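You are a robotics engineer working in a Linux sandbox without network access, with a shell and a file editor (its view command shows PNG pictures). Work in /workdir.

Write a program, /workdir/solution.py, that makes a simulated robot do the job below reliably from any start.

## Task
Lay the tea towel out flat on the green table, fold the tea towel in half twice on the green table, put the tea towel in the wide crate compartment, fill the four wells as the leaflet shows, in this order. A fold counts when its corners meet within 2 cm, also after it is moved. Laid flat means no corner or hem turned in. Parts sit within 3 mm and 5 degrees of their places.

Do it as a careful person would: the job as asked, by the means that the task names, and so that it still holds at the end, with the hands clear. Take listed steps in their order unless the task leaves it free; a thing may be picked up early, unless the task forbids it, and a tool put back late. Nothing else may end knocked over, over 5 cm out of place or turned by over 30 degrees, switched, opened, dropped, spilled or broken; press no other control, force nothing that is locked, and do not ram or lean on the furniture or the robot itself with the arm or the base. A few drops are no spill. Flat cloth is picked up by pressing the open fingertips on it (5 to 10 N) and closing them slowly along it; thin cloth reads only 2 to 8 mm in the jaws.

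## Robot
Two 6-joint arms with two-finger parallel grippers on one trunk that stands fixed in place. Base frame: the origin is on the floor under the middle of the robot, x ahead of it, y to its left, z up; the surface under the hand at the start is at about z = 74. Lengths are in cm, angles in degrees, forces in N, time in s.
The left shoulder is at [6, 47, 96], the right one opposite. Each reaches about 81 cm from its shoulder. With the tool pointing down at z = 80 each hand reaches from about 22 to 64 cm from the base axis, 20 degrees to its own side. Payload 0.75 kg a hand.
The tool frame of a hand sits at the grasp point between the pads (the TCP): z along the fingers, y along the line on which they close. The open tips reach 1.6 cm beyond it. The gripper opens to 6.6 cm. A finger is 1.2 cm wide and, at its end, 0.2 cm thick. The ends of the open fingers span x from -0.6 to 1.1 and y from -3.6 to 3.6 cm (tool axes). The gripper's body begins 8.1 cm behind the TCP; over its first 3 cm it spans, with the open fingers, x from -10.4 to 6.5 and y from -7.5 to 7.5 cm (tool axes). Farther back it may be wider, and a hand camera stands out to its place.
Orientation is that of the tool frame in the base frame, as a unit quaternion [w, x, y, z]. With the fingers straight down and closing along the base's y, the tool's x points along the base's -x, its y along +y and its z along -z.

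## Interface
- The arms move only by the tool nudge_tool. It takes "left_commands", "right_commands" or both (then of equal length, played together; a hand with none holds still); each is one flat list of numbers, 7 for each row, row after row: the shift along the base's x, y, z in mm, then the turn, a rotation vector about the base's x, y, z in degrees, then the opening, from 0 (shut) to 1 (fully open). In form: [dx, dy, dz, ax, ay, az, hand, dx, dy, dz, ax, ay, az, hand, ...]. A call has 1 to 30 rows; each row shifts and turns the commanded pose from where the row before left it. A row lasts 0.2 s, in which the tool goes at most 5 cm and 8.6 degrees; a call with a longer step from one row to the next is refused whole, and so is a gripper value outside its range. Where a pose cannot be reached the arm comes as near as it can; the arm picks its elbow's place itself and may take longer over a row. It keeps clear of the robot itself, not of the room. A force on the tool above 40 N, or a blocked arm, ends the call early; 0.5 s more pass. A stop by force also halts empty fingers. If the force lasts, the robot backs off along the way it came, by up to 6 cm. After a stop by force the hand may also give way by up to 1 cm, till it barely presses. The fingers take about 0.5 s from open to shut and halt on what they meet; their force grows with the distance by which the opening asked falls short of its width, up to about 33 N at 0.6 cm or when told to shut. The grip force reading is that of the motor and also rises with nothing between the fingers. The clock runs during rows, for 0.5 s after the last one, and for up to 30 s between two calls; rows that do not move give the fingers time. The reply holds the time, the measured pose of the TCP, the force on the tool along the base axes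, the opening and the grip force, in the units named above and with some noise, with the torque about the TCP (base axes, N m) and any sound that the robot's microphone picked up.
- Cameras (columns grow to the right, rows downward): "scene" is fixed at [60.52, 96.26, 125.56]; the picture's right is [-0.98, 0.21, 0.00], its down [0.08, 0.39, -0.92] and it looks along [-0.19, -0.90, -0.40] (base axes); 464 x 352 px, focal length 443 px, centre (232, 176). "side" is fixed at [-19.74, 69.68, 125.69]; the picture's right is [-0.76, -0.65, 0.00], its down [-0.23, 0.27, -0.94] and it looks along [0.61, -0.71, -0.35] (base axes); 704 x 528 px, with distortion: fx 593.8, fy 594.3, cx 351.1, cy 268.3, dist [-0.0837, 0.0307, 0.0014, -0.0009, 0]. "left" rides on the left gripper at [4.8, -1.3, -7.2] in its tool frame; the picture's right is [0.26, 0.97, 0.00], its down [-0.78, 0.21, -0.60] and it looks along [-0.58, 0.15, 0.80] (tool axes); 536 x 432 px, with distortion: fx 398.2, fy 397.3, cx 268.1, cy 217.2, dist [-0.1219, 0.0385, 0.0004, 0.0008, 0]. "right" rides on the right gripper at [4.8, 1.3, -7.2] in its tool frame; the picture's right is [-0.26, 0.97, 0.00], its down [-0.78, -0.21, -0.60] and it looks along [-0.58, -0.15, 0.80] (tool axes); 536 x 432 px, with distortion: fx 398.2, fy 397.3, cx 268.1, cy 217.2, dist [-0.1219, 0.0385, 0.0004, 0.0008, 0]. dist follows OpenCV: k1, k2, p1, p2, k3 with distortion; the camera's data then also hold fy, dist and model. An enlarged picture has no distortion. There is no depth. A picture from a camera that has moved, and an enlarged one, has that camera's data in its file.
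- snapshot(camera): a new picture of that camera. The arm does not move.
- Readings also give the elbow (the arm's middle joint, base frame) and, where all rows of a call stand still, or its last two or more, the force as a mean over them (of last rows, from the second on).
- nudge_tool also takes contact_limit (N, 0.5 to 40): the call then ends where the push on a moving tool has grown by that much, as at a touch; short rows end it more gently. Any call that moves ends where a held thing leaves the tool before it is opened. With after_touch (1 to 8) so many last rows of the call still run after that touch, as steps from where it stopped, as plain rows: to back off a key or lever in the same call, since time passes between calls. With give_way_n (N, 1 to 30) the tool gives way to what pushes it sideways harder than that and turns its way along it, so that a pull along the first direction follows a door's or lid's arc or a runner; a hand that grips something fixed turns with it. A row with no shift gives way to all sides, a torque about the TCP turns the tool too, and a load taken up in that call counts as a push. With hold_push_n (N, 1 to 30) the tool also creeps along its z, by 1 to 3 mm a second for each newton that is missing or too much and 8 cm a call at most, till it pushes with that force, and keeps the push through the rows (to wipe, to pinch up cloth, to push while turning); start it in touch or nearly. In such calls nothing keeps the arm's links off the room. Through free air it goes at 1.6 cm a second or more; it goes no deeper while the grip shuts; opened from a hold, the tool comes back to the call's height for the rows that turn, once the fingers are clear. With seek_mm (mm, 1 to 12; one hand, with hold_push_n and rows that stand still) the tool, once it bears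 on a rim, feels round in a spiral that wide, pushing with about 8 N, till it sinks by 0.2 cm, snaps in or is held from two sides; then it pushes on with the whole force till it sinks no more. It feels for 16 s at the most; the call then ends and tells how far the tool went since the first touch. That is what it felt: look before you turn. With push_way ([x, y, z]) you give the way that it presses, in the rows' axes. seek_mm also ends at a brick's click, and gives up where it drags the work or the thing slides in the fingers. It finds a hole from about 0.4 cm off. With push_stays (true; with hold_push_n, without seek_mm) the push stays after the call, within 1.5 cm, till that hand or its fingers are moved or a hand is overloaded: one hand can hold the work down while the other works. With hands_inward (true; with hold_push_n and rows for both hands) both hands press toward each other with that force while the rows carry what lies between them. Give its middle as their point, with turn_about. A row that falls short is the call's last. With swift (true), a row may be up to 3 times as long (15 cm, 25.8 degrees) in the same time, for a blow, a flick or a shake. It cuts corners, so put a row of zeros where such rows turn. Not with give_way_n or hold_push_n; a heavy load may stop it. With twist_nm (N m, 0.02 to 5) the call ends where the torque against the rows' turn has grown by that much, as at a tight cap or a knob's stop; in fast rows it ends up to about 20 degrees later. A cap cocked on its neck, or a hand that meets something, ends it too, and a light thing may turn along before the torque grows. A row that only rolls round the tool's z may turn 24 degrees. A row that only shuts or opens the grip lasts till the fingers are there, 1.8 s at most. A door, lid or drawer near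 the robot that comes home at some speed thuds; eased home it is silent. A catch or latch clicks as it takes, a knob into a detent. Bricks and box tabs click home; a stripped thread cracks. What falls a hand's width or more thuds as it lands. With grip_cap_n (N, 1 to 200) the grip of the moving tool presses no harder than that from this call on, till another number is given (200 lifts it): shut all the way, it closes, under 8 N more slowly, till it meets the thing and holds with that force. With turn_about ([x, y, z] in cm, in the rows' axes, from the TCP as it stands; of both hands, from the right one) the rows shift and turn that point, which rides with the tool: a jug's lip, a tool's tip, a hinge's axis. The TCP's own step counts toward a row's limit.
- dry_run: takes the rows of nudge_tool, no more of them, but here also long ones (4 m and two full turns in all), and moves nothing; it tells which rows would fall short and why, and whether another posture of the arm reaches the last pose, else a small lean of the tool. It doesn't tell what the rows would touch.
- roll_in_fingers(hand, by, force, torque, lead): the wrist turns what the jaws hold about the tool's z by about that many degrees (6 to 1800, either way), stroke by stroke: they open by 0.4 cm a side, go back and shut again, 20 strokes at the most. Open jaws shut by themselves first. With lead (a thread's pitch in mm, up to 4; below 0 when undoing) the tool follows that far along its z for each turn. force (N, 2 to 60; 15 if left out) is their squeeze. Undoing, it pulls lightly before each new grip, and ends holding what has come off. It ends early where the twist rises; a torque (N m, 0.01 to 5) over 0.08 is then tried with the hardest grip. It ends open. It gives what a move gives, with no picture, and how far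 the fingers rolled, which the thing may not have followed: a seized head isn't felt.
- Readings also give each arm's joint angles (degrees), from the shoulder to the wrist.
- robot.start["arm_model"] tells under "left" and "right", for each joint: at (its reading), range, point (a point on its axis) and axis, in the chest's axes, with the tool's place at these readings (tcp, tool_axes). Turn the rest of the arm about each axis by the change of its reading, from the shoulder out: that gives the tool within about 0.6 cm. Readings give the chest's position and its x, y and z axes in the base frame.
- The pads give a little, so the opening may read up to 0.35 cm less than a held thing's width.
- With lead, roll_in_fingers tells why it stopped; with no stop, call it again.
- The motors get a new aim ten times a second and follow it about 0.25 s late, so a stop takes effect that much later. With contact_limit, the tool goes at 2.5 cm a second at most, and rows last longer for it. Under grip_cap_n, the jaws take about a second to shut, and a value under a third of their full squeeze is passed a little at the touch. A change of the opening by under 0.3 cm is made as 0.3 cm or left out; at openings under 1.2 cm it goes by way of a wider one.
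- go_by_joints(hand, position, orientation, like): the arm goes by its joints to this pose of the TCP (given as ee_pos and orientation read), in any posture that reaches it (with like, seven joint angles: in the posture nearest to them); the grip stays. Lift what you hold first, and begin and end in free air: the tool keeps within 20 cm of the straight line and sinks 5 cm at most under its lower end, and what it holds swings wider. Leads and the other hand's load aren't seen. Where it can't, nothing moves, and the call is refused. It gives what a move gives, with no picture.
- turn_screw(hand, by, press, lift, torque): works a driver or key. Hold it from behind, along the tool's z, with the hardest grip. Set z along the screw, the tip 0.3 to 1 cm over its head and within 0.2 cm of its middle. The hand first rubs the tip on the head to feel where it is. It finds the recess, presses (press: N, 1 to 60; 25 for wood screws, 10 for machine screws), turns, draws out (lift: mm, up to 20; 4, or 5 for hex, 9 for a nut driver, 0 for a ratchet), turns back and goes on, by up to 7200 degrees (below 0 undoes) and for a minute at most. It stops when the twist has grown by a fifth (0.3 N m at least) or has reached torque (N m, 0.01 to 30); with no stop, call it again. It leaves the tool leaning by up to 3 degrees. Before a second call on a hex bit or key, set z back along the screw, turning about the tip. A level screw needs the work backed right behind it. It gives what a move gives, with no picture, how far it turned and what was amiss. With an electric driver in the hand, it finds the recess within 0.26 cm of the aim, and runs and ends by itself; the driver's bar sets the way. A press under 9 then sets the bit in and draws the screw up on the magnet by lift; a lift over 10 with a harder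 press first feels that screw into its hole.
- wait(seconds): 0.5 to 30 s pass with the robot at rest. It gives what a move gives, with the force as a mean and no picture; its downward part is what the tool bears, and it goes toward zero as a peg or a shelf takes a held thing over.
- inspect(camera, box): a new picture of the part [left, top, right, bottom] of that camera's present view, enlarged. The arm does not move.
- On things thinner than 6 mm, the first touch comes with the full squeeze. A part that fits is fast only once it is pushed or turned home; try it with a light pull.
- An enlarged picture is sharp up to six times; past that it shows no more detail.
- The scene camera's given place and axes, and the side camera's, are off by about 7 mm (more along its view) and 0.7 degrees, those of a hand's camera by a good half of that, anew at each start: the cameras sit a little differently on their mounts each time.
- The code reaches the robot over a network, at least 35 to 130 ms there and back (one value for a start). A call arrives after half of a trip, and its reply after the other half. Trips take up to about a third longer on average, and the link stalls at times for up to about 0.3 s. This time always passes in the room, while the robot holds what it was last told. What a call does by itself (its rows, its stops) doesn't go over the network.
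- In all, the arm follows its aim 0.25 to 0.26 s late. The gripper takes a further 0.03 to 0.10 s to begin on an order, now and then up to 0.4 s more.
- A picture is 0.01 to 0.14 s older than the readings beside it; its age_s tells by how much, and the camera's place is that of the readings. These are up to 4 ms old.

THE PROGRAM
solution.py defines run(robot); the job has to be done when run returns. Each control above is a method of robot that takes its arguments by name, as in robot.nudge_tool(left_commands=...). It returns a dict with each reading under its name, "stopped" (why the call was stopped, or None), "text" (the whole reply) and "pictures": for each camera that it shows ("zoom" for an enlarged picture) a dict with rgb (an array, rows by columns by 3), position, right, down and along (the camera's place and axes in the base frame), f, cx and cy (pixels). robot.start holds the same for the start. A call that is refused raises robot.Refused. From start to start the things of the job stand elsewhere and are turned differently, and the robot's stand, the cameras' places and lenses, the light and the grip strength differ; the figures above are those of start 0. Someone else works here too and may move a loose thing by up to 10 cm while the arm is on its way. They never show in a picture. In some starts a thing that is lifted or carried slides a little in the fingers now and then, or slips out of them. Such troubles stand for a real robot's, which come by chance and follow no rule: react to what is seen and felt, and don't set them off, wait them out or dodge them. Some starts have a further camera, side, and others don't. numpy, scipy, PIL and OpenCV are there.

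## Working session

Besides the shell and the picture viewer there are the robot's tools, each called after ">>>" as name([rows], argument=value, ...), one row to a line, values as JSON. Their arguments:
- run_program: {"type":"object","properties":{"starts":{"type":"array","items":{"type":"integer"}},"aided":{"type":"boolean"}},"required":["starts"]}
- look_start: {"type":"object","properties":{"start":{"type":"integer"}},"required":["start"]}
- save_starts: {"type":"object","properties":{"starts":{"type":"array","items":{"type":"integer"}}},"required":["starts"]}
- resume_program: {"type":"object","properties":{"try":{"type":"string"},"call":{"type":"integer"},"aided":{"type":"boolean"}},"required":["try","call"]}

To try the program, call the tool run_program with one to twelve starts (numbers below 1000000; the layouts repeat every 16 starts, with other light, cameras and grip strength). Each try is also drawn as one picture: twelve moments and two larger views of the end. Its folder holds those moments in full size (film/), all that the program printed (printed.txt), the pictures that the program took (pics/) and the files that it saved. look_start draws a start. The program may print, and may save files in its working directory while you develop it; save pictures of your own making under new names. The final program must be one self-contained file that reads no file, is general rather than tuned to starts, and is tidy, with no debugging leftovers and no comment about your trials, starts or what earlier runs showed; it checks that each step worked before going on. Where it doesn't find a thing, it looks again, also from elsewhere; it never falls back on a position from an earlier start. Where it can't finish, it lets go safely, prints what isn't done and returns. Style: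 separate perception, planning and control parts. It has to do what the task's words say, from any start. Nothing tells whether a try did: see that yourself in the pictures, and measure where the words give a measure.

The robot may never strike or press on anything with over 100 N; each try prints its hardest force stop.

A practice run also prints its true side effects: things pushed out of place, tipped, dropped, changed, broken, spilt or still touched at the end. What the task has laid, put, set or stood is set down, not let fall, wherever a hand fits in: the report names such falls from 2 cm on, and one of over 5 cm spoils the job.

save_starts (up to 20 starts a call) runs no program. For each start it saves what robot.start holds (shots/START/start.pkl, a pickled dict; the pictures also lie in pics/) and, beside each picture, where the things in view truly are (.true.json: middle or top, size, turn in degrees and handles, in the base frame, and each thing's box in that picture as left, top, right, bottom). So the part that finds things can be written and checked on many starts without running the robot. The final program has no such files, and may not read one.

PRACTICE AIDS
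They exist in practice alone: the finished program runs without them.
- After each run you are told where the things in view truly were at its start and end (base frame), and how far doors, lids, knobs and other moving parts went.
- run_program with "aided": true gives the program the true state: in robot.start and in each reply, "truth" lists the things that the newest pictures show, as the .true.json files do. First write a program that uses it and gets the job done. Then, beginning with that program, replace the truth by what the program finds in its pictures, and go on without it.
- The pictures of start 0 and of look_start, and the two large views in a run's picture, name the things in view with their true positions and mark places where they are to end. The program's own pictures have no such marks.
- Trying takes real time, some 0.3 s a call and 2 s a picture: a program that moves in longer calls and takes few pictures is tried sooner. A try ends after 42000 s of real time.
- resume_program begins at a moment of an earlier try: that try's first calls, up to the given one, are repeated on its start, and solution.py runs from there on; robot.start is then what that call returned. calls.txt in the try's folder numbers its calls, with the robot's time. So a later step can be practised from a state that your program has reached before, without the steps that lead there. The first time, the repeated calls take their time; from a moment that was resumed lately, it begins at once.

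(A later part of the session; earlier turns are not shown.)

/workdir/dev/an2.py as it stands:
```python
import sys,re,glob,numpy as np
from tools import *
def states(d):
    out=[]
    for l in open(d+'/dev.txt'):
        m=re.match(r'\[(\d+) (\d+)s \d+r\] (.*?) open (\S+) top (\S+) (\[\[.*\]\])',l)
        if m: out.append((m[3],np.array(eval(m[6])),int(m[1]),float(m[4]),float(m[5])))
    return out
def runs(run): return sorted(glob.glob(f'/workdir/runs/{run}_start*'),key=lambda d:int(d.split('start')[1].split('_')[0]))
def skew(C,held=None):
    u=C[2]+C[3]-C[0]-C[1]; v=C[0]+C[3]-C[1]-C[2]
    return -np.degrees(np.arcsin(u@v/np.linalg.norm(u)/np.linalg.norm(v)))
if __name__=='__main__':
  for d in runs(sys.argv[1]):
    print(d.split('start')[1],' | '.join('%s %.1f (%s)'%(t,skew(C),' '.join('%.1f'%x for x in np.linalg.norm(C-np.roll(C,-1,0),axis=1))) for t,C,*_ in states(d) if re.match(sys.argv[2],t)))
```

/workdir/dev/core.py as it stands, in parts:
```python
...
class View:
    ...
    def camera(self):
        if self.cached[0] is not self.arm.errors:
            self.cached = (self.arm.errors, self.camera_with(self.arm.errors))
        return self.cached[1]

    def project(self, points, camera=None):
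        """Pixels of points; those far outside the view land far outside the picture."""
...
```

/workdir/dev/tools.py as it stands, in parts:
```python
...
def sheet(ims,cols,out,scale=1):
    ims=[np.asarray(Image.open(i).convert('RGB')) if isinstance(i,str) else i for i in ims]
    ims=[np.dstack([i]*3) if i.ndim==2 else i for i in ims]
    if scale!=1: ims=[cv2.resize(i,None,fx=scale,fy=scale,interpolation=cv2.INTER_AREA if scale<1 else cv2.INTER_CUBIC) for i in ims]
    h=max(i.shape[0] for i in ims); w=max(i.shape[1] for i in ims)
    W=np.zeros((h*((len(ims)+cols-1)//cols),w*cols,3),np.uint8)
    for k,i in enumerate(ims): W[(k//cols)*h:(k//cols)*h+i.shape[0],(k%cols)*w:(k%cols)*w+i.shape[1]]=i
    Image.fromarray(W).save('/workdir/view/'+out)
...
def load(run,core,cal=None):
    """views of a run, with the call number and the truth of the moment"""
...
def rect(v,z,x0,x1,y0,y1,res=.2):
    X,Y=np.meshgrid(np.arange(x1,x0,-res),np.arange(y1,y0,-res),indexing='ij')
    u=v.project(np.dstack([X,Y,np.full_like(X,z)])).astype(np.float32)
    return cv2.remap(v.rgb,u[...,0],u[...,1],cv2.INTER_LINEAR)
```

View /workdir/view/a.png

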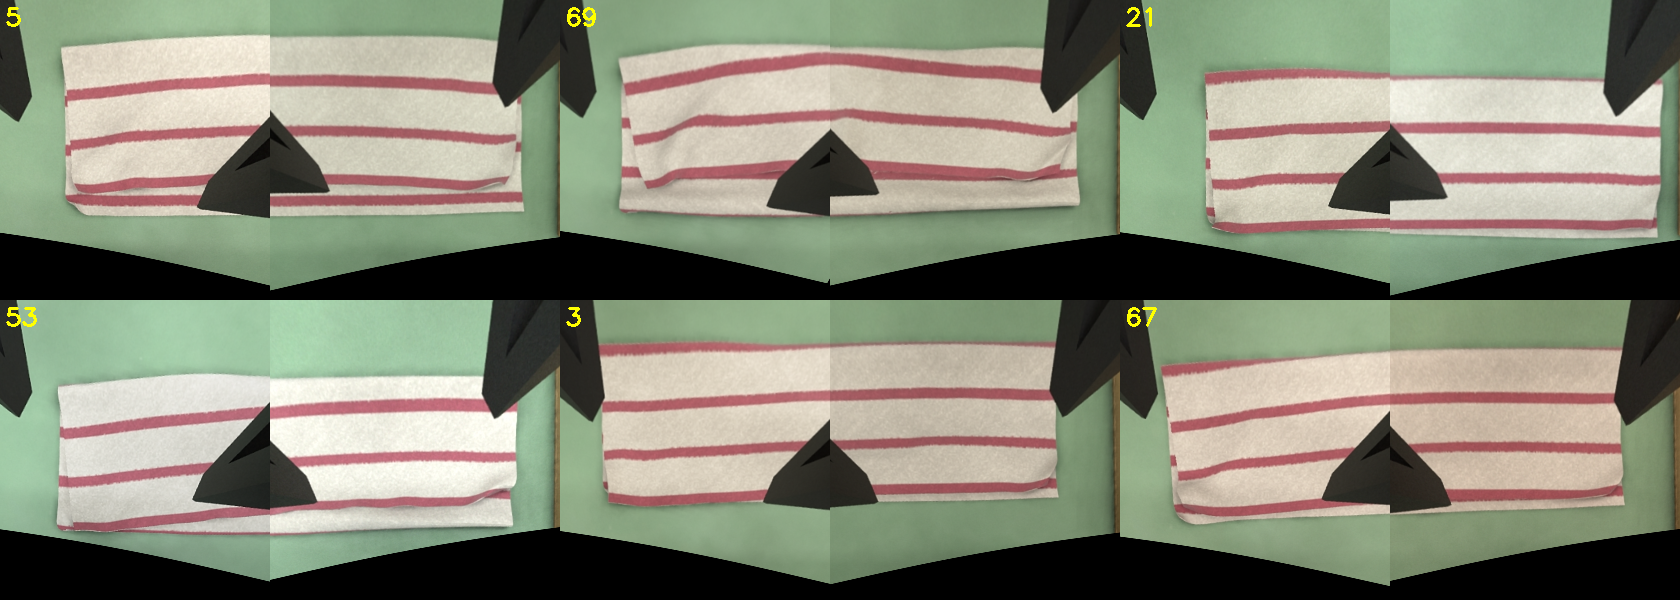

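```bash
cd /workdir/dev; python3 - <<'E'
from an2 import *
import core
ims=[]
for s in (5,69,21,53,3,67):
    d=f'014_start{s}'; arms,V=load(d,core,pickle.load(open(f'/workdir/runs/012_start{s}/cal.pkl','rb')))
    st=[x for x in states('/workdir/runs/'+d) if x[0] in('lay2','lay3')][-1]; n=st[2]; C=st[1]
    vs=[v for v in V if v.n<n][-2:]
    im=np.hstack([rect(vs[0],74.2,23,63,9,38,.1),rect(vs[1],74.2,23,63,-19,9,.1)]).copy(); cv2.putText(im,str(s),(5,25),0,.8,(255,255,0),2); ims.append(im)
    P=np.c_[(38-C[:,1])*10,(63-C[:,0])*10].round().astype(int)
    for p in P: cv2.circle(im,tuple(int(x) for x in p),3,(0,0,255),1)
    cv2.rectangle(im,(int(P[3,0]),int(P[3,1])),(int(P[3,0])+450,int(P[3,1])+305),(0,0,255),1)
sheet(ims,3,'a.png')
E
```

```text
(no output)
```

View /workdir/view/a.png

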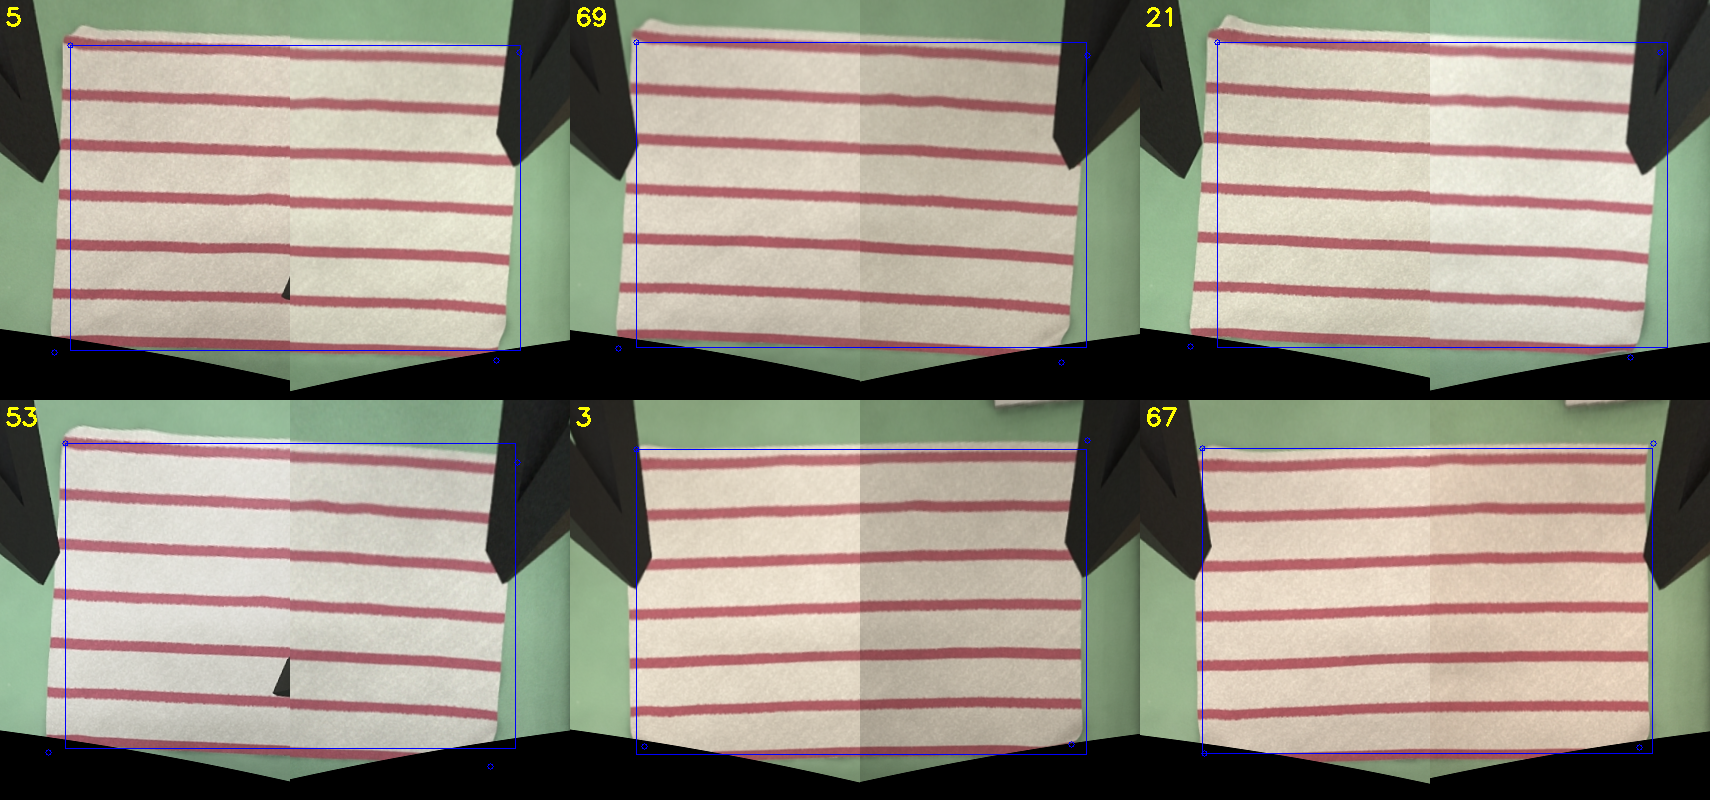

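```bash
cd /workdir/dev; python3 - <<'E'
from an2 import *
import core
ims=[]
for s in (3,67,69,53,37):
    d=f'014_start{s}'; arms,V=load(d,core,pickle.load(open(f'/workdir/runs/012_start{s}/cal.pkl','rb')))
    st=[x for x in states('/workdir/runs/'+d) if x[0]=='FOLD2'][-1]; n=st[2]
    vs=[v for v in V if v.n>n][:2]
    im=vs[1].rgb[:330,60:480].copy(); cv2.putText(im,str(s),(5,25),0,.8,(255,255,0),2); ims.append(im)
for s,k in ((3,123),(3,160),(5,167)):
    L=pickle.load(open(f'/workdir/runs/010_start{s}/log.pkl','rb')); ims.append(np.ascontiguousarray(L[k][2]['pictures']['left']['rgb'])[:330,60:480])
sheet(ims,4,'a.png')
E
```

```text
(no output)
```

View /workdir/view/a.png

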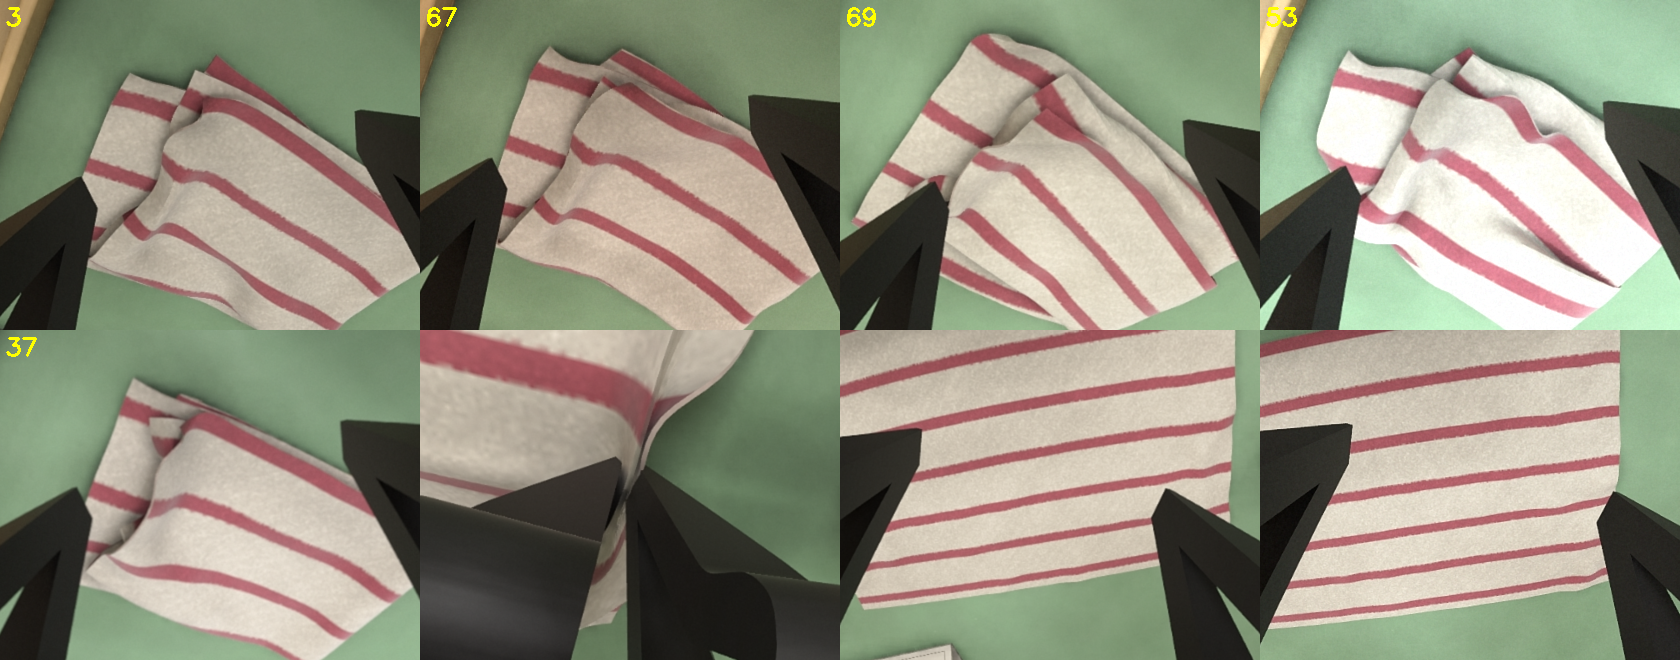

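```bash
cd /workdir/dev; python3 - <<'E'
from an2 import *
import core
ims=[]
for s in (21,51):
    d=f'014_start{s}'; arms,V=load(d,core,pickle.load(open(f'/workdir/runs/012_start{s}/cal.pkl','rb')))
    st=[x for x in states('/workdir/runs/'+d) if x[0]=='flipped'][-1]; n=st[2]
    vs=[v for v in V if v.n>n][:8]
    for v in vs[0::2]+vs[1::2]:
        im=v.rgb[:300].copy(); cv2.putText(im,f'{s} {v.arm.hand[0]} z{v.camera.p[2]:.0f}',(5,25),0,.8,(255,255,0),2)
        for c in st[1][[0,3]]: cv2.circle(im,tuple(int(x) for x in v.project(c)),6,(0,0,255),2)
        ims.append(im)
sheet(ims,4,'a.png',.7)
E
```

```text
(no output)
```

View /workdir/view/a.png

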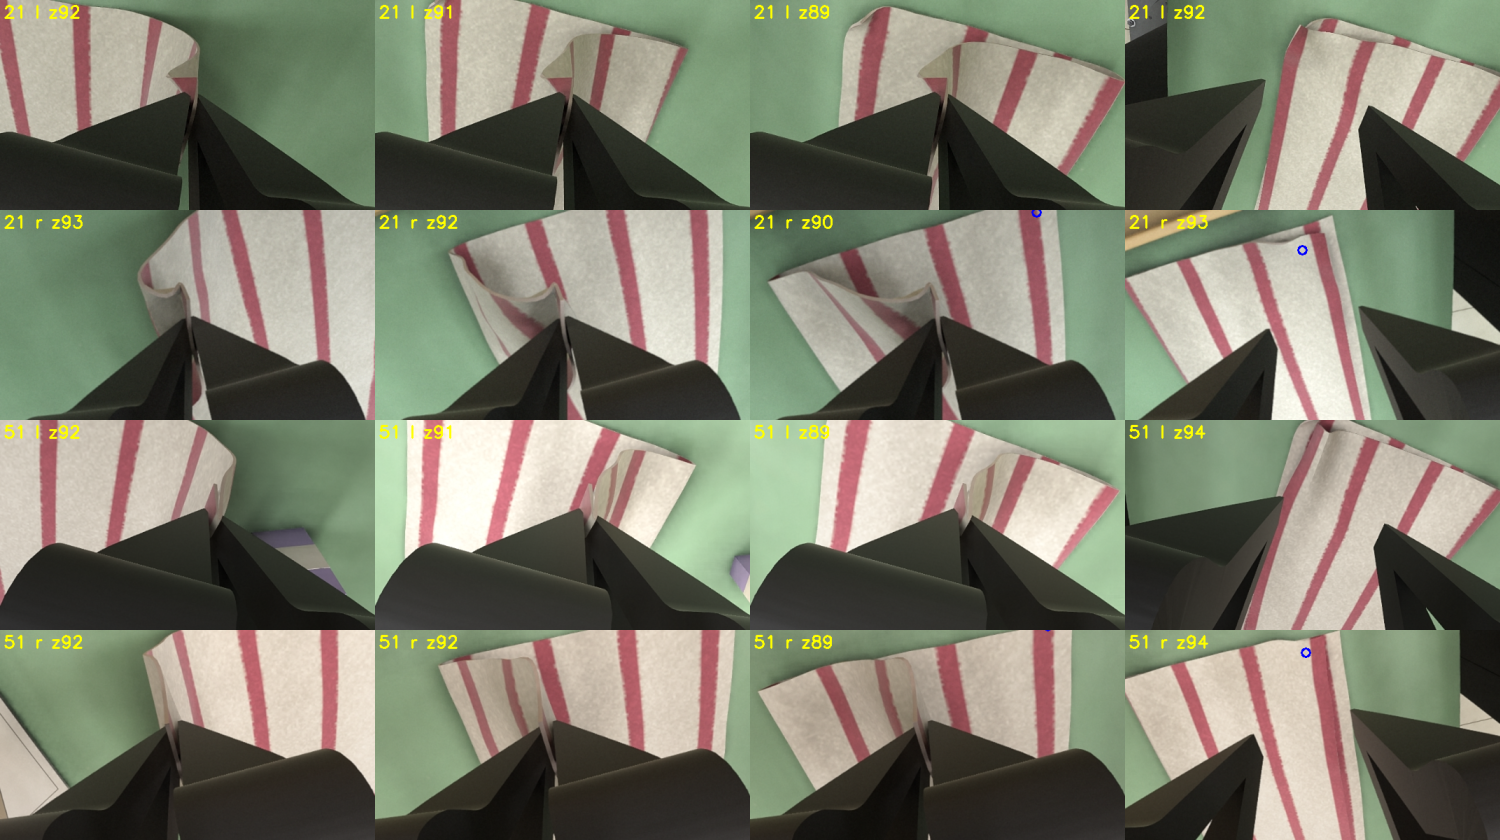

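```bash
cd /workdir; ls; ls src dev; wc -l src/* dev/*.py; cat dev/build.sh; cat src/a_base.py
```

```text
__pycache__
dev
pics
runs
shots
solution.py
src
start0
view
dev:
an1.py
an2.py
build.sh
c0.py
c1.py
c2.py
c3.py
c4.py
c5.py
c6.py
c7.py
c8.py
cals.py
cals2.py
cl.py
cl2.py
cl3.py
core.py
crop.py
d2.pkl
devkit.py
e1.py
e10.py
e11.py
e12.py
e2.py
e3.py
e4.py
e5.py
e6.py
e7.py
e8.py
e9.py
f_plan_old.py
fake.py
g_rig_old.py
lib0.py
mkcal.py
model.py
sh.py
show.py
t0.py
t1.py
t10.py
t2.py
t3.py
t4.py
t5.py
t6.py
t7.py
t8.py
t9.py
tools.py

src:
a_base.py
b_view.py
f_plan.py
g_rig.py
   179 src/a_base.py
   147 src/b_view.py
   169 src/f_plan.py
   192 src/g_rig.py
    10 dev/an1.py
    15 dev/an2.py
    14 dev/c0.py
    50 dev/c1.py
    56 dev/c2.py
    10 dev/c3.py
    30 dev/c4.py
    46 dev/c5.py
    22 dev/c6.py
    26 dev/c7.py
    41 dev/c8.py
     2 dev/cals.py
     2 dev/cals2.py
   131 dev/cl.py
   115 dev/cl2.py
    75 dev/cl3.py
   687 dev/core.py
    11 dev/crop.py
    34 dev/devkit.py
    20 dev/e1.py
    96 dev/e10.py
    57 dev/e11.py
    49 dev/e12.py
    25 dev/e2.py
    34 dev/e3.py
    98 dev/e4.py
    22 dev/e5.py
     6 dev/e6.py
    33 dev/e7.py
    48 dev/e8.py
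    83 dev/e9.py
    29 dev/f_plan_old.py
    22 dev/fake.py
   139 dev/g_rig_old.py
    94 dev/lib0.py
    10 dev/mkcal.py
     2 dev/model.py
     8 dev/sh.py
     8 dev/show.py
    13 dev/t0.py
    11 dev/t1.py
     5 dev/t10.py
    26 dev/t2.py
    27 dev/t3.py
    25 dev/t4.py
     5 dev/t5.py
    13 dev/t6.py
     7 dev/t7.py
    26 dev/t8.py
    10 dev/t9.py
    52 dev/tools.py
  3167 total
#!/bin/bash
# usage: build.sh [extra files]; concatenates the parts into solution.py
cd /workdir; cat src/[a-y]_*.py > dev/core.py; cat dev/core.py "$@" > solution.py; python3 -m py_compile solution.py
"""Flatten and fold a tea towel, lay it in the gift crate and fill the crate's four wells.

Lengths are in cm and angles in degrees, in the robot's base frame.  The file has five
parts: geometry, perception, planning, control, and the steps of the job.
"""
import itertools
import math
from collections import namedtuple
from functools import cached_property

import cv2
import numpy as np
from scipy import ndimage
from scipy.optimize import least_squares
from scipy.spatial.transform import Rotation

HANDS = ("left", "right")
SIDE = {"left": 1, "right": -1}
TABLE_Z = 74.0
JAW_SPAN = 6.6
TIP_REACH = 1.6


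class Failure(Exception):
    """A step cannot be done."""


# ======================================================================================
# Geometry
# ======================================================================================

Pose = namedtuple("Pose", "p R")
UP = np.array([0.0, 0.0, 1.0])
TOOL_DOWN = np.diag([-1.0, 1.0, -1.0])


def unit(v):
    v = np.asarray(v, float)
    return v / (np.linalg.norm(v, axis=-1, keepdims=True) + 1e-12)


def norm(v):
    return np.linalg.norm(v, axis=-1)


def rot(axis, angle):
    """The turn about axis 0, 1 or 2."""
    c, s = math.cos(math.radians(angle)), math.sin(math.radians(angle))
    i, j = (axis + 1) % 3, (axis + 2) % 3
    R = np.eye(3)
    R[i, i], R[i, j], R[j, i], R[j, j] = c, -s, s, c
    return R


def turn_matrix(vector):
    return cv2.Rodrigues(np.radians(np.asarray(vector, float)))[0]


def turn_vector(R):
    return np.degrees(Rotation.from_matrix(R).as_rotvec())


def tool_axes(yaw=0.0, pitch=0.0, roll=0.0):
    """Fingers down and the camera facing along yaw; pitch leans the fingers that way."""
    return rot(2, yaw) @ rot(1, -pitch) @ rot(0, roll) @ TOOL_DOWN


def heading(v):
    return math.degrees(math.atan2(v[1], v[0]))


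def along(angle):
    return np.array([math.cos(math.radians(angle)), math.sin(math.radians(angle))])


def across(v):
    return np.stack([-v[..., 1], v[..., 0]], -1)


def wrap(angle, period=360.0):
    return (angle + period / 2) % period - period / 2


def at_height(xy, z):
    xy = np.asarray(xy, float)[..., :2]
    return np.concatenate([xy, np.broadcast_to(z, xy.shape[:-1])[..., None]], -1)


def blend(a, b, share):
    return Pose(a.p + (b.p - a.p) * share, turn_matrix(turn_vector(b.R @ a.R.T) * share) @ a.R)


def pose_gap(a, b, length, angle):
    """How many steps of that length and angle lie between two poses."""
    return max(norm(b.p - a.p) / length, norm(turn_vector(b.R @ a.R.T)) / angle)


def raised(pose, height):
    return Pose(pose.p + UP * height, pose.R)


class Arm:
    """One arm's kinematics, and how its true posture differs from the motors' readings."""

    JOINTS = [0, 1, 3, 4, 5, 6]
    FLANGE_TO_TOOL = np.array([[0.0, 0.0, 1.0], [0.0, 1.0, 0.0], [-1.0, 0.0, 0.0]])
    UPPER, ELBOW_CRANK, FOREARM, HAND = 30.594, 11.31, 30.0, 19.97
    FRICTION = np.array([0.30, 0.25, 0.28, 0.14, 0.08, 0.30])
    SOFTNESS = np.array([0.0, 0.18, 0.17, 1.1, 0.9, 0.0])
    # Joint offsets, the camera's turn and shift on its mount, and three joints' scale errors.
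    ERROR_SPREAD = np.array([1.0, 1.0, 1.0, 2.5, 2.5, 2.5] + [0.35] * 3 + [0.3] * 3 + [0.25] * 3)

    def __init__(self, hand, start):
        model = start["arm_model"][hand]
        self.hand = hand
        self.shoulder = np.add(model["point"][1], np.round(start["chest position"], 1))
        self.sign = np.array([-1.0, 1, 1, -1, 1, -1]) if hand == "left" else np.ones(6)
        self.low, self.high = np.array(model["range"], float)[self.JOINTS].T
        self.errors = np.zeros(len(self.ERROR_SPREAD))

    def links(self, q):
        """The axes of waist, forearm, wrist and flange, and the places of elbow and wrist."""
        q = q * self.sign
        waist = rot(2, q[0])
        elbow = self.shoulder + waist @ rot(1, q[1] + self.ELBOW_CRANK)[:, 2] * self.UPPER
        forearm = waist @ rot(1, q[1] + q[2] - 90)
        wrist = forearm @ rot(0, q[3])
        flange = wrist @ rot(1, q[4]) @ rot(0, q[5])
        return waist, forearm, wrist, flange, elbow, elbow + forearm[:, 0] * self.FOREARM

    def forward(self, q):
        flange, _, wrist = self.links(q)[3:]
        return Pose(wrist + flange[:, 0] * self.HAND, flange @ self.FLANGE_TO_TOOL)

    def inverse(self, pose, margin=0.0):
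        """The elbow-up joint angles for a pose, or None if they lack this much room."""
        w = pose.p - pose.R[:, 2] * self.HAND - self.shoulder
        d = norm(w)
        if not 12.0 < d < self.UPPER + self.FOREARM - 0.02:
            return None
        lift = math.acos((self.UPPER ** 2 + d * d - self.FOREARM ** 2) / (2 * self.UPPER * d))
        bend = math.acos((self.UPPER ** 2 + self.FOREARM ** 2 - d * d) / (2 * self.UPPER * self.FOREARM))
        q1 = heading(w)
        q2 = math.degrees(math.atan2(math.hypot(w[0], w[1]), w[2]) - lift) - self.ELBOW_CRANK
        q3 = 180 - math.degrees(bend) + self.ELBOW_CRANK
        N = (rot(2, q1) @ rot(1, q2 + q3 - 90)).T @ pose.R @ self.FLANGE_TO_TOOL.T
        wrist = np.degrees([math.atan2(N[1, 0], -N[2, 0]), math.acos(np.clip(N[0, 0], -1, 1)),
                            math.atan2(N[0, 1], N[0, 2])])
        q = np.r_[q1, q2, q3, wrist] * self.sign
        return q if self.room(q) >= margin else None

    def room(self, q):
        """How far the joints are from their ends, a straight elbow and a straight wrist."""
        return min((q - self.low).min(), (self.high - q).min(),
                   (q[2] - self.ELBOW_CRANK - 18) / 2, q[4] - 8)

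    def offset(self, q, errors=None):
        """True joint angles less their readings."""
        errors = self.errors if errors is None else errors
        scale = np.zeros(6)
        scale[[1, 2, 4]] = errors[12:15] * np.radians(q[[1, 2, 4]] - [20, 80, 80])
        return errors[:6] + scale

    def rest_error(self, q, direction, push=0.0):
        """How far each joint stops from its aim after moving in the given direction."""
        sag = self.sag(q, push)
        return sag - direction * (self.FRICTION + 0.35 * abs(sag))

    def sag(self, q, push=0.0):
        """How far each joint bends from its aim, with the fingertips pushing down by so many N."""
        waist, forearm, wrist, flange, elbow, centre = self.links(q)
        masses = [((self.shoulder + elbow) / 2, 0.8), ((elbow + centre) / 2, 0.75),
                  (centre + flange[:, 0] * 8 + flange[:, 2] * 1.5, 0.7),
                  (centre + flange[:, 0] * (self.HAND + TIP_REACH), -push / 9.81)]
        axes = [(self.shoulder, waist[:, 1], 0), (elbow, waist[:, 1], 1),
                (centre, forearm[:, 0], 2), (centre, wrist[:, 1], 2)]
        moments = [sum(kg * 0.0981 * ((c[0] - o[0]) * a[1] - (c[1] - o[1]) * a[0]) for c, kg in masses[i:])
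                   for o, a, i in axes]
        return np.r_[0.0, moments, 0.0] * self.sign * self.SOFTNESS
```

```bash
cd /workdir; cat src/b_view.py src/f_plan.py
```

```text
# ======================================================================================
# Perception: pictures and self-calibration
# ======================================================================================

def sample(image, uv):
    """Bilinear values of a float image at the pixels uv."""
    return ndimage.map_coordinates(image, [uv[..., 1], uv[..., 0]], order=1, mode="nearest")


def disc(radius):
    return cv2.getStructuringElement(cv2.MORPH_ELLIPSE, (2 * radius + 1, 2 * radius + 1))


def grown(mask, radius):
    return cv2.dilate(mask.astype(np.uint8), disc(radius)) > 0


def shrunk(mask, radius):
    return cv2.erode(mask.astype(np.uint8), disc(radius)) > 0


class View:
    """A hand camera's picture; its place follows the arm's latest calibration."""

    def __init__(self, picture, arm, q, opening):
        self.arm, self.q, self.opening = arm, q, opening
        self.rgb = np.ascontiguousarray(picture["rgb"], np.uint8)
        self.size = np.array(self.rgb.shape[1::-1])
        self.focal = np.array([picture["f"], picture.get("fy", picture["f"])])
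        self.centre = np.array([picture["cx"], picture["cy"]])
        self.dist = np.array(picture.get("dist", np.zeros(5)), float)
        tool = arm.forward(q)
        axes = Rotation.from_matrix(np.array([picture[k] for k in ("right", "down", "along")]).T).as_matrix()
        self.mount = Pose(tool.R.T @ (picture["position"] - tool.p), tool.R.T @ axes)
        self.cached = (None, None)

    def camera_with(self, errors):
        tool = self.arm.forward(self.q + self.arm.offset(self.q, errors))
        return Pose(tool.p + tool.R @ (self.mount.p + errors[9:12]), tool.R @ turn_matrix(errors[6:9]) @ self.mount.R)

    @property
    def camera(self):
        if self.cached[0] is not self.arm.errors:
            self.cached = (self.arm.errors, self.camera_with(self.arm.errors))
        return self.cached[1]

    def project(self, points, camera=None):
        """Pixels of points; those far outside the view land far outside the picture."""
        camera = camera or self.camera
        local = (points - camera.p) @ camera.R
        xy = np.clip(local[..., :2] / np.maximum(local[..., 2:], 1e-3), -3, 3)
        x, y = xy[..., 0], xy[..., 1]
        k1, k2, p1, p2, _ = self.dist
        r2 = x * x + y * y
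        radial = 1 + k1 * r2 + k2 * r2 * r2
        bent = np.stack([x * radial + 2 * p1 * x * y + p2 * (r2 + 2 * x * x),
                         y * radial + 2 * p2 * x * y + p1 * (r2 + 2 * y * y)], -1)
        return bent * self.focal + self.centre

    def local_rays(self, uv):
        K = np.array([[self.focal[0], 0, self.centre[0]], [0, self.focal[1], self.centre[1]], [0, 0, 1]])
        xy = cv2.undistortPoints(np.asarray(uv, float).reshape(-1, 1, 2), K, self.dist).reshape(-1, 2)
        return unit(at_height(xy, 1.0))

    def on_plane(self, uv, z):
        """Where the pixels' lines of sight meet the level z."""
        rays = self.local_rays(uv) @ self.camera.R.T
        return self.camera.p + rays * ((z - self.camera.p[2]) / np.minimum(rays[:, 2], -1e-3))[:, None]

    def inside(self, uv, border=2):
        return ((uv >= border) & (uv <= self.size - 1 - border)).all(-1)

    @cached_property
    def smooth(self):
        return cv2.GaussianBlur(self.rgb.astype(np.float32), (0, 0), 0.8)

    @cached_property
    def fingers(self):
        """The pixels that the hand's own fingers hide."""
        dark = shrunk(self.smooth.max(2) < 70, 2)
        labels = cv2.connectedComponents(dark.astype(np.uint8))[1]
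        keep = [k for k in np.unique(np.r_[labels[-1], labels[150:, 0], labels[150:, -1]]) if k]
        return grown(np.isin(labels, keep), 7)

    @cached_property
    def features(self):
        """Lines of sight, descriptors and weights of the picture's keypoints."""
        sift = cv2.SIFT_create(900, contrastThreshold=0.012, enable_precise_upscale=True)
        points, descriptors = sift.detectAndCompute(cv2.cvtColor(self.rgb, cv2.COLOR_RGB2GRAY),
                                                    (~self.fingers).astype(np.uint8))
        if len(points) < 2:
            return None
        return (self.local_rays([k.pt for k in points]), np.sqrt(descriptors / descriptors.sum(1, keepdims=True)),
                1 / np.hypot(1, np.array([k.size for k in points]) / 6))


class Matches:
    """Keypoints seen in two pictures each: their lines of sight have to meet."""

    def __init__(self, views):
        self.views = [v for v in views if v.features]
        rows = []
        for (a, first), (b, second) in itertools.combinations(enumerate(self.views), 2):
            likeness = first.features[1] @ second.features[1].T
            best = likeness.argmax(1)
            gaps = np.sqrt(np.maximum(2 - 2 * np.partition(likeness, -2, axis=1)[:, -2:], 1e-9))
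            i = np.flatnonzero((likeness.argmax(0)[best] == np.arange(len(best))) & (gaps[:, 1] < 0.75 * gaps[:, 0]))
            if len(i) >= 8:
                weight = np.minimum(first.features[2][i], second.features[2][best[i]]) * min(1.0, (60 / len(i)) ** 0.5)
                rows.append(np.c_[np.tile([a, b], (len(i), 1)), first.features[0][i], second.features[0][best[i]], weight])
        table = np.vstack(rows) if rows else np.zeros((0, 9))
        self.first, self.second = table[:, :2].T.astype(int)
        self.rays, self.weight = (table[:, 2:5], table[:, 5:8]), table[:, 8]

    def misses(self, cameras):
        """By how many pixels each pair of lines of sight misses."""
        p, R = (np.array(part) for part in zip(*(cameras[v] for v in self.views)))
        a = np.einsum("nij,nj->ni", R[self.first], self.rays[0])
        b = np.einsum("nij,nj->ni", R[self.second], self.rays[1])
        base = p[self.second] - p[self.first]
        spread = np.sqrt((np.cross(a, base) ** 2).sum(1) + (np.cross(b, base) ** 2).sum(1) + 1e-9)
        return (np.cross(a, b) * base).sum(1) / spread * 400


def robust_step(residuals, x, scale, spread, mean=0.0):
    """One Gauss-Newton step on residuals(x) -> (misses, weights), with a prior on x."""
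    r, weight = residuals(x)
    J = np.array([(residuals(x + 1e-3 * e)[0] - r) / 1e-3 for e in np.eye(len(x))]).T
    W = (weight / scale / (1 + (r / scale) ** 2)) ** 2
    information = J.T @ (J * W[:, None]) + np.diag(1 / spread ** 2)
    return x - np.linalg.solve(information, J.T @ (W * r) + (x - mean) / spread ** 2), information


def calibrate_by_features(arms, matches):
    """Set the arms' errors so that the matches fit; returns the share that does."""
    def residuals(x):
        errors = dict(zip(HANDS, np.split(x, 2)))
        return matches.misses({v: v.camera_with(errors[v.arm.hand]) for v in matches.views}), matches.weight / 2

    x = np.concatenate([arms[h].errors for h in HANDS])
    for scale in np.repeat([20, 8, 3, 1.2, 0.6], 3):
        x = robust_step(residuals, x, scale, np.tile(Arm.ERROR_SPREAD, 2))[0]
    for hand, errors in zip(HANDS, np.split(x, 2)):
        arms[hand].errors = errors
    return np.mean(abs(residuals(x)[0]) < 1.2)


# ======================================================================================
# Planning
# ======================================================================================

CAMERA_PLACE = {"left": np.array([4.8, -1.3, -7.2]), "right": np.array([4.8, 1.3, -7.2])}
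# The line of sight through the middle of the gap that the open fingers leave.
CAMERA_SIGHT = {"left": unit([-0.46, 0.15, 0.89]), "right": unit([-0.46, -0.15, 0.89])}
FINGERTIP = np.array([0.25, 0.0, TIP_REACH])
CRUISE_Z = 87.0
HOME = {h: Pose(np.array([33.0, 38.0 * SIDE[h], 100.0]), tool_axes()) for h in HANDS}


def viewing_pose(hand, target, distance, R):
    return Pose(np.asarray(target, float) - R @ (CAMERA_SIGHT[hand] * distance + CAMERA_PLACE[hand]), R)


# Looks over the whole table from varied postures: x and y looked at, distance, yaw, pitch, roll.
SURVEY = {
    "left": [(42, 32, 46, 0, -18, 0), (62, 34, 46, 15, 4, 0), (58, 14, 46, -20, 8, -14), (48, 26, 30, -95, 0, 10),
             (38, 14, 36, -50, -22, 6), (46, -2, 40, -25, -2, -16), (48, 0, 32, -60, 8, 0), (46, -4, 44, -95, -4, 18),
             (44, -36, 60, -75, 26, 8), (62, -26, 56, -50, 30, -10)],
    "right": [(48, -6, 44, 25, 0, 16), (46, -8, 32, 45, 10, 0), (48, -8, 42, 75, 0, -6), (44, -34, 30, 80, -6, -14),
              (44, -46, 36, 50, -14, 10), (46, -44, 44, 0, -10, 0), (46, -48, 40, -40, -4, -14), (44, -46, 28, 10, 0, -14),
              (66, -42, 44, 0, 26, 0), (62, -34, 46, 10, 16, 14)],
}


def survey_poses():
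    return [{h: viewing_pose(h, (x, y, TABLE_Z + 2), distance, tool_axes(*angles))
             for h, (x, y, distance, *angles) in zip(HANDS, looks)} for looks in zip(*(SURVEY[h] for h in HANDS))]


def tip_pose(tip, R):
    return Pose(np.asarray(tip, float) - R @ FINGERTIP, R)


def tip_of(pose):
    return pose.p + pose.R @ FINGERTIP


def reaching(arm, tip, R, margin=3.0):
    """The fingertips at a point, the tool leaned from the axes R as little as reach demands."""
    axis = at_height(-across(unit((tip - arm.shoulder)[:2])), 0.0)
    for lean in range(0, 100, 2):
        pose = tip_pose(tip, turn_matrix(axis * lean) @ R)
        if arm.inverse(pose, margin) is not None:
            return pose
    raise Failure(f"the {arm.hand} hand cannot reach {np.round(tip)}")


# ---- keeping clear

class Block:
    """An obstacle: a box on the table whose near face may lean back."""

    def __init__(self, centre, yaw, half, top, slope=0.0):
        u, v, foot = at_height(along(yaw), 0.0), at_height(along(yaw + 90), 0.0), at_height(centre, TABLE_Z)
        self.normals = np.array([u, v, -v, unit(UP * slope - u), UP])
        faces = [foot + u * half[0], foot + v * half[1], foot - v * half[1], foot - u * half[0], UP * top]
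        self.offsets = (self.normals * faces).sum(1)

    def distance(self, points):
        beyond = points @ self.normals.T - self.offsets
        return norm(np.maximum(beyond, 0)) + np.minimum(beyond.max(-1), 0)


STAND = Block((0, 0), 0, (20, 100), 83.0)
# Balls that cover the gripper's body: x, y, z in the tool frame, and radius.
GRIPPER_BALLS = np.array([(0, 5.3, -10, 2.6), (0, -5.3, -10, 2.6), (0, 0, -11, 3.6), (-7.2, 0, -10.5, 3.3),
                          (-7.5, 0, -13.5, 3.3), (4.6, 0, -9, 2.6), (0, 0, -15.5, 4), (0, 0, -20, 4)])


def arm_balls(arm, q, width):
    """Centres and radii of balls that cover a hand and its forearm."""
    tool, (elbow, wrist) = arm.forward(q), arm.links(q)[4:]
    fingers = [(0.25, side * (width / 2 + h / 4), TIP_REACH - h, 0.6 + h / 4) for side in (1, -1) for h in (0.7, 2, 4, 6.5)]
    local = np.vstack([fingers, GRIPPER_BALLS])
    forearm = wrist + np.outer([0.2, 0.4, 0.6, 0.8], elbow - wrist)
    return np.vstack([tool.p + local[:, :3] @ tool.R.T, forearm]), np.r_[local[:, 3], [3.6] * 4]


def gap_to_blocks(balls, blocks):
    return min((block.distance(balls[0]) - balls[1]).min() for block in blocks)


def gap_between(a, b):
    return (norm(a[0][:, None] - b[0]) - a[1][:, None] - b[1]).min()


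def joint_tracks(routes):
    """Fine steps through each hand's list of joint angles, with the hands in step."""
    counts = 1 + np.max([abs(np.diff(route, axis=0)).max(1) for route in routes.values()], axis=0) // 3
    times = np.concatenate([[0]] + [i + np.arange(1, n + 1) / n for i, n in enumerate(counts)])
    return {h: np.array([np.interp(times, np.arange(len(route)), q) for q in np.transpose(route)]).T
            for h, route in routes.items()}


def plan_travel(arms, now, ends, blocks):
    """Joint tracks, stage by stage, that take hands over the things and past each other."""
    def over(hand, q, z):
        pose = arms[hand].forward(q)
        if pose.p[2] >= z:
            return q
        return arms[hand].inverse(reaching(arms[hand], tip_of(raised(pose, z - pose.p[2])), pose.R, -2), -2)

    def expand(stages, z):
        state, tracks, least = dict(now), [], 9.0
        for stage in stages:
            routes = {h: [state[h], over(h, state[h], z), over(h, q, z), q] for h, q in stage.items()}
            tracks.append(joint_tracks(routes))
            for i in range(2, len(next(iter(tracks[-1].values()))), 2):
                state.update({h: track[i] for h, track in tracks[-1].items()})
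                balls = {h: arm_balls(arms[h], state[h], JAW_SPAN) for h in HANDS}
                least = min([least, gap_between(*balls.values())] + [gap_to_blocks(balls[h], blocks) for h in stage
                                                                    if balls[h][0][0, 2] > CRUISE_Z - 4])
            state.update(stage)
        return least, tracks

    home = {h: arms[h].inverse(HOME[h]) for h in HANDS}
    singly = [{h: q} for h, q in ends.items()]
    aside = [{h: home[h]} for h in HANDS]
    orders = [[ends], singly, singly[::-1]] if len(ends) == 2 else [[ends], [dict(home, **ends)]]
    orders += [[step, ends] for step in aside] + [[home, ends], aside + singly, aside[::-1] + singly[::-1]]
    best = (-math.inf, None)
    for z, stages in itertools.product((CRUISE_Z, CRUISE_Z + 8), orders):
        best = max(best, expand(stages, z), key=lambda plan: round(plan[0], 1))
        if best[0] >= 1.0:
            break
    if best[0] < -1.0:
        raise Failure("there is no free way for the hands")
    return best[1]


# ---- pinching and carrying cloth

class Pinch:
    """One fingertip stands on the cloth at a spot; the other sweeps the hem up against it."""

    def __init__(self, arm, spot, out, width, yaw, pitch, layers=1, sweep=1.0):
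        self.arm, self.spot, self.out, self.width, self.yaw, self.pitch = arm, spot, out, width, yaw, pitch
        self.step, self.sweep = 0.1 * layers * (layers > 1), sweep
        self.turn = 0.0

    def pose(self, width, z):
        """The hand with the jaws that wide and the outer fingertip at the height z."""
        slope = self.step / max(width + 0.2, 1.5)
        R = turn_matrix(at_height(across(self.out), 0.0) * math.degrees(math.asin(slope))) @ tool_axes(self.yaw, self.pitch)
        middle = self.spot + self.out * (self.width - self.sweep * (self.width - width)) / 2
        return tip_pose(at_height(middle, z + (width / 2 + 0.1) * slope + 0.6 * abs(R[2, 0])), R)

    def carried(self, tip, turn=None):
        """The hand with the pinched spot at a point, turned about the vertical since the pinch."""
        return reaching(self.arm, tip, tool_axes(self.yaw + (self.turn if turn is None else turn)))


def pinch_options(arm, spot, out, width, blocks, turn=0.0, **kind):
    """The ways to make a pinch that is later turned by so much, with their costs."""
    bearing = heading(spot - arm.shoulder[:2])
    for flip in (90, -90):
        yaw = bearing + wrap(heading(out) + flip - bearing)
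        for pitch in sorted(range(-36, 46, 3), key=abs):
            pinch = Pinch(arm, spot, out, width, yaw, pitch, **kind)
            joints = [arm.inverse(pinch.pose(w, TABLE_Z + z), 2) for w, z in ((width, 0), (width, 2.5), (0.4, 0), (0.4, 2.5))]
            if all(q is not None for q in joints) and gap_to_blocks(arm_balls(arm, joints[0], width), blocks) > 0.5:
                roll = max(abs(yaw - bearing), abs(yaw + turn - bearing))
                yield abs(pitch) + 0.1 * roll + 2 * max(0, roll - 135), pinch
                break
```

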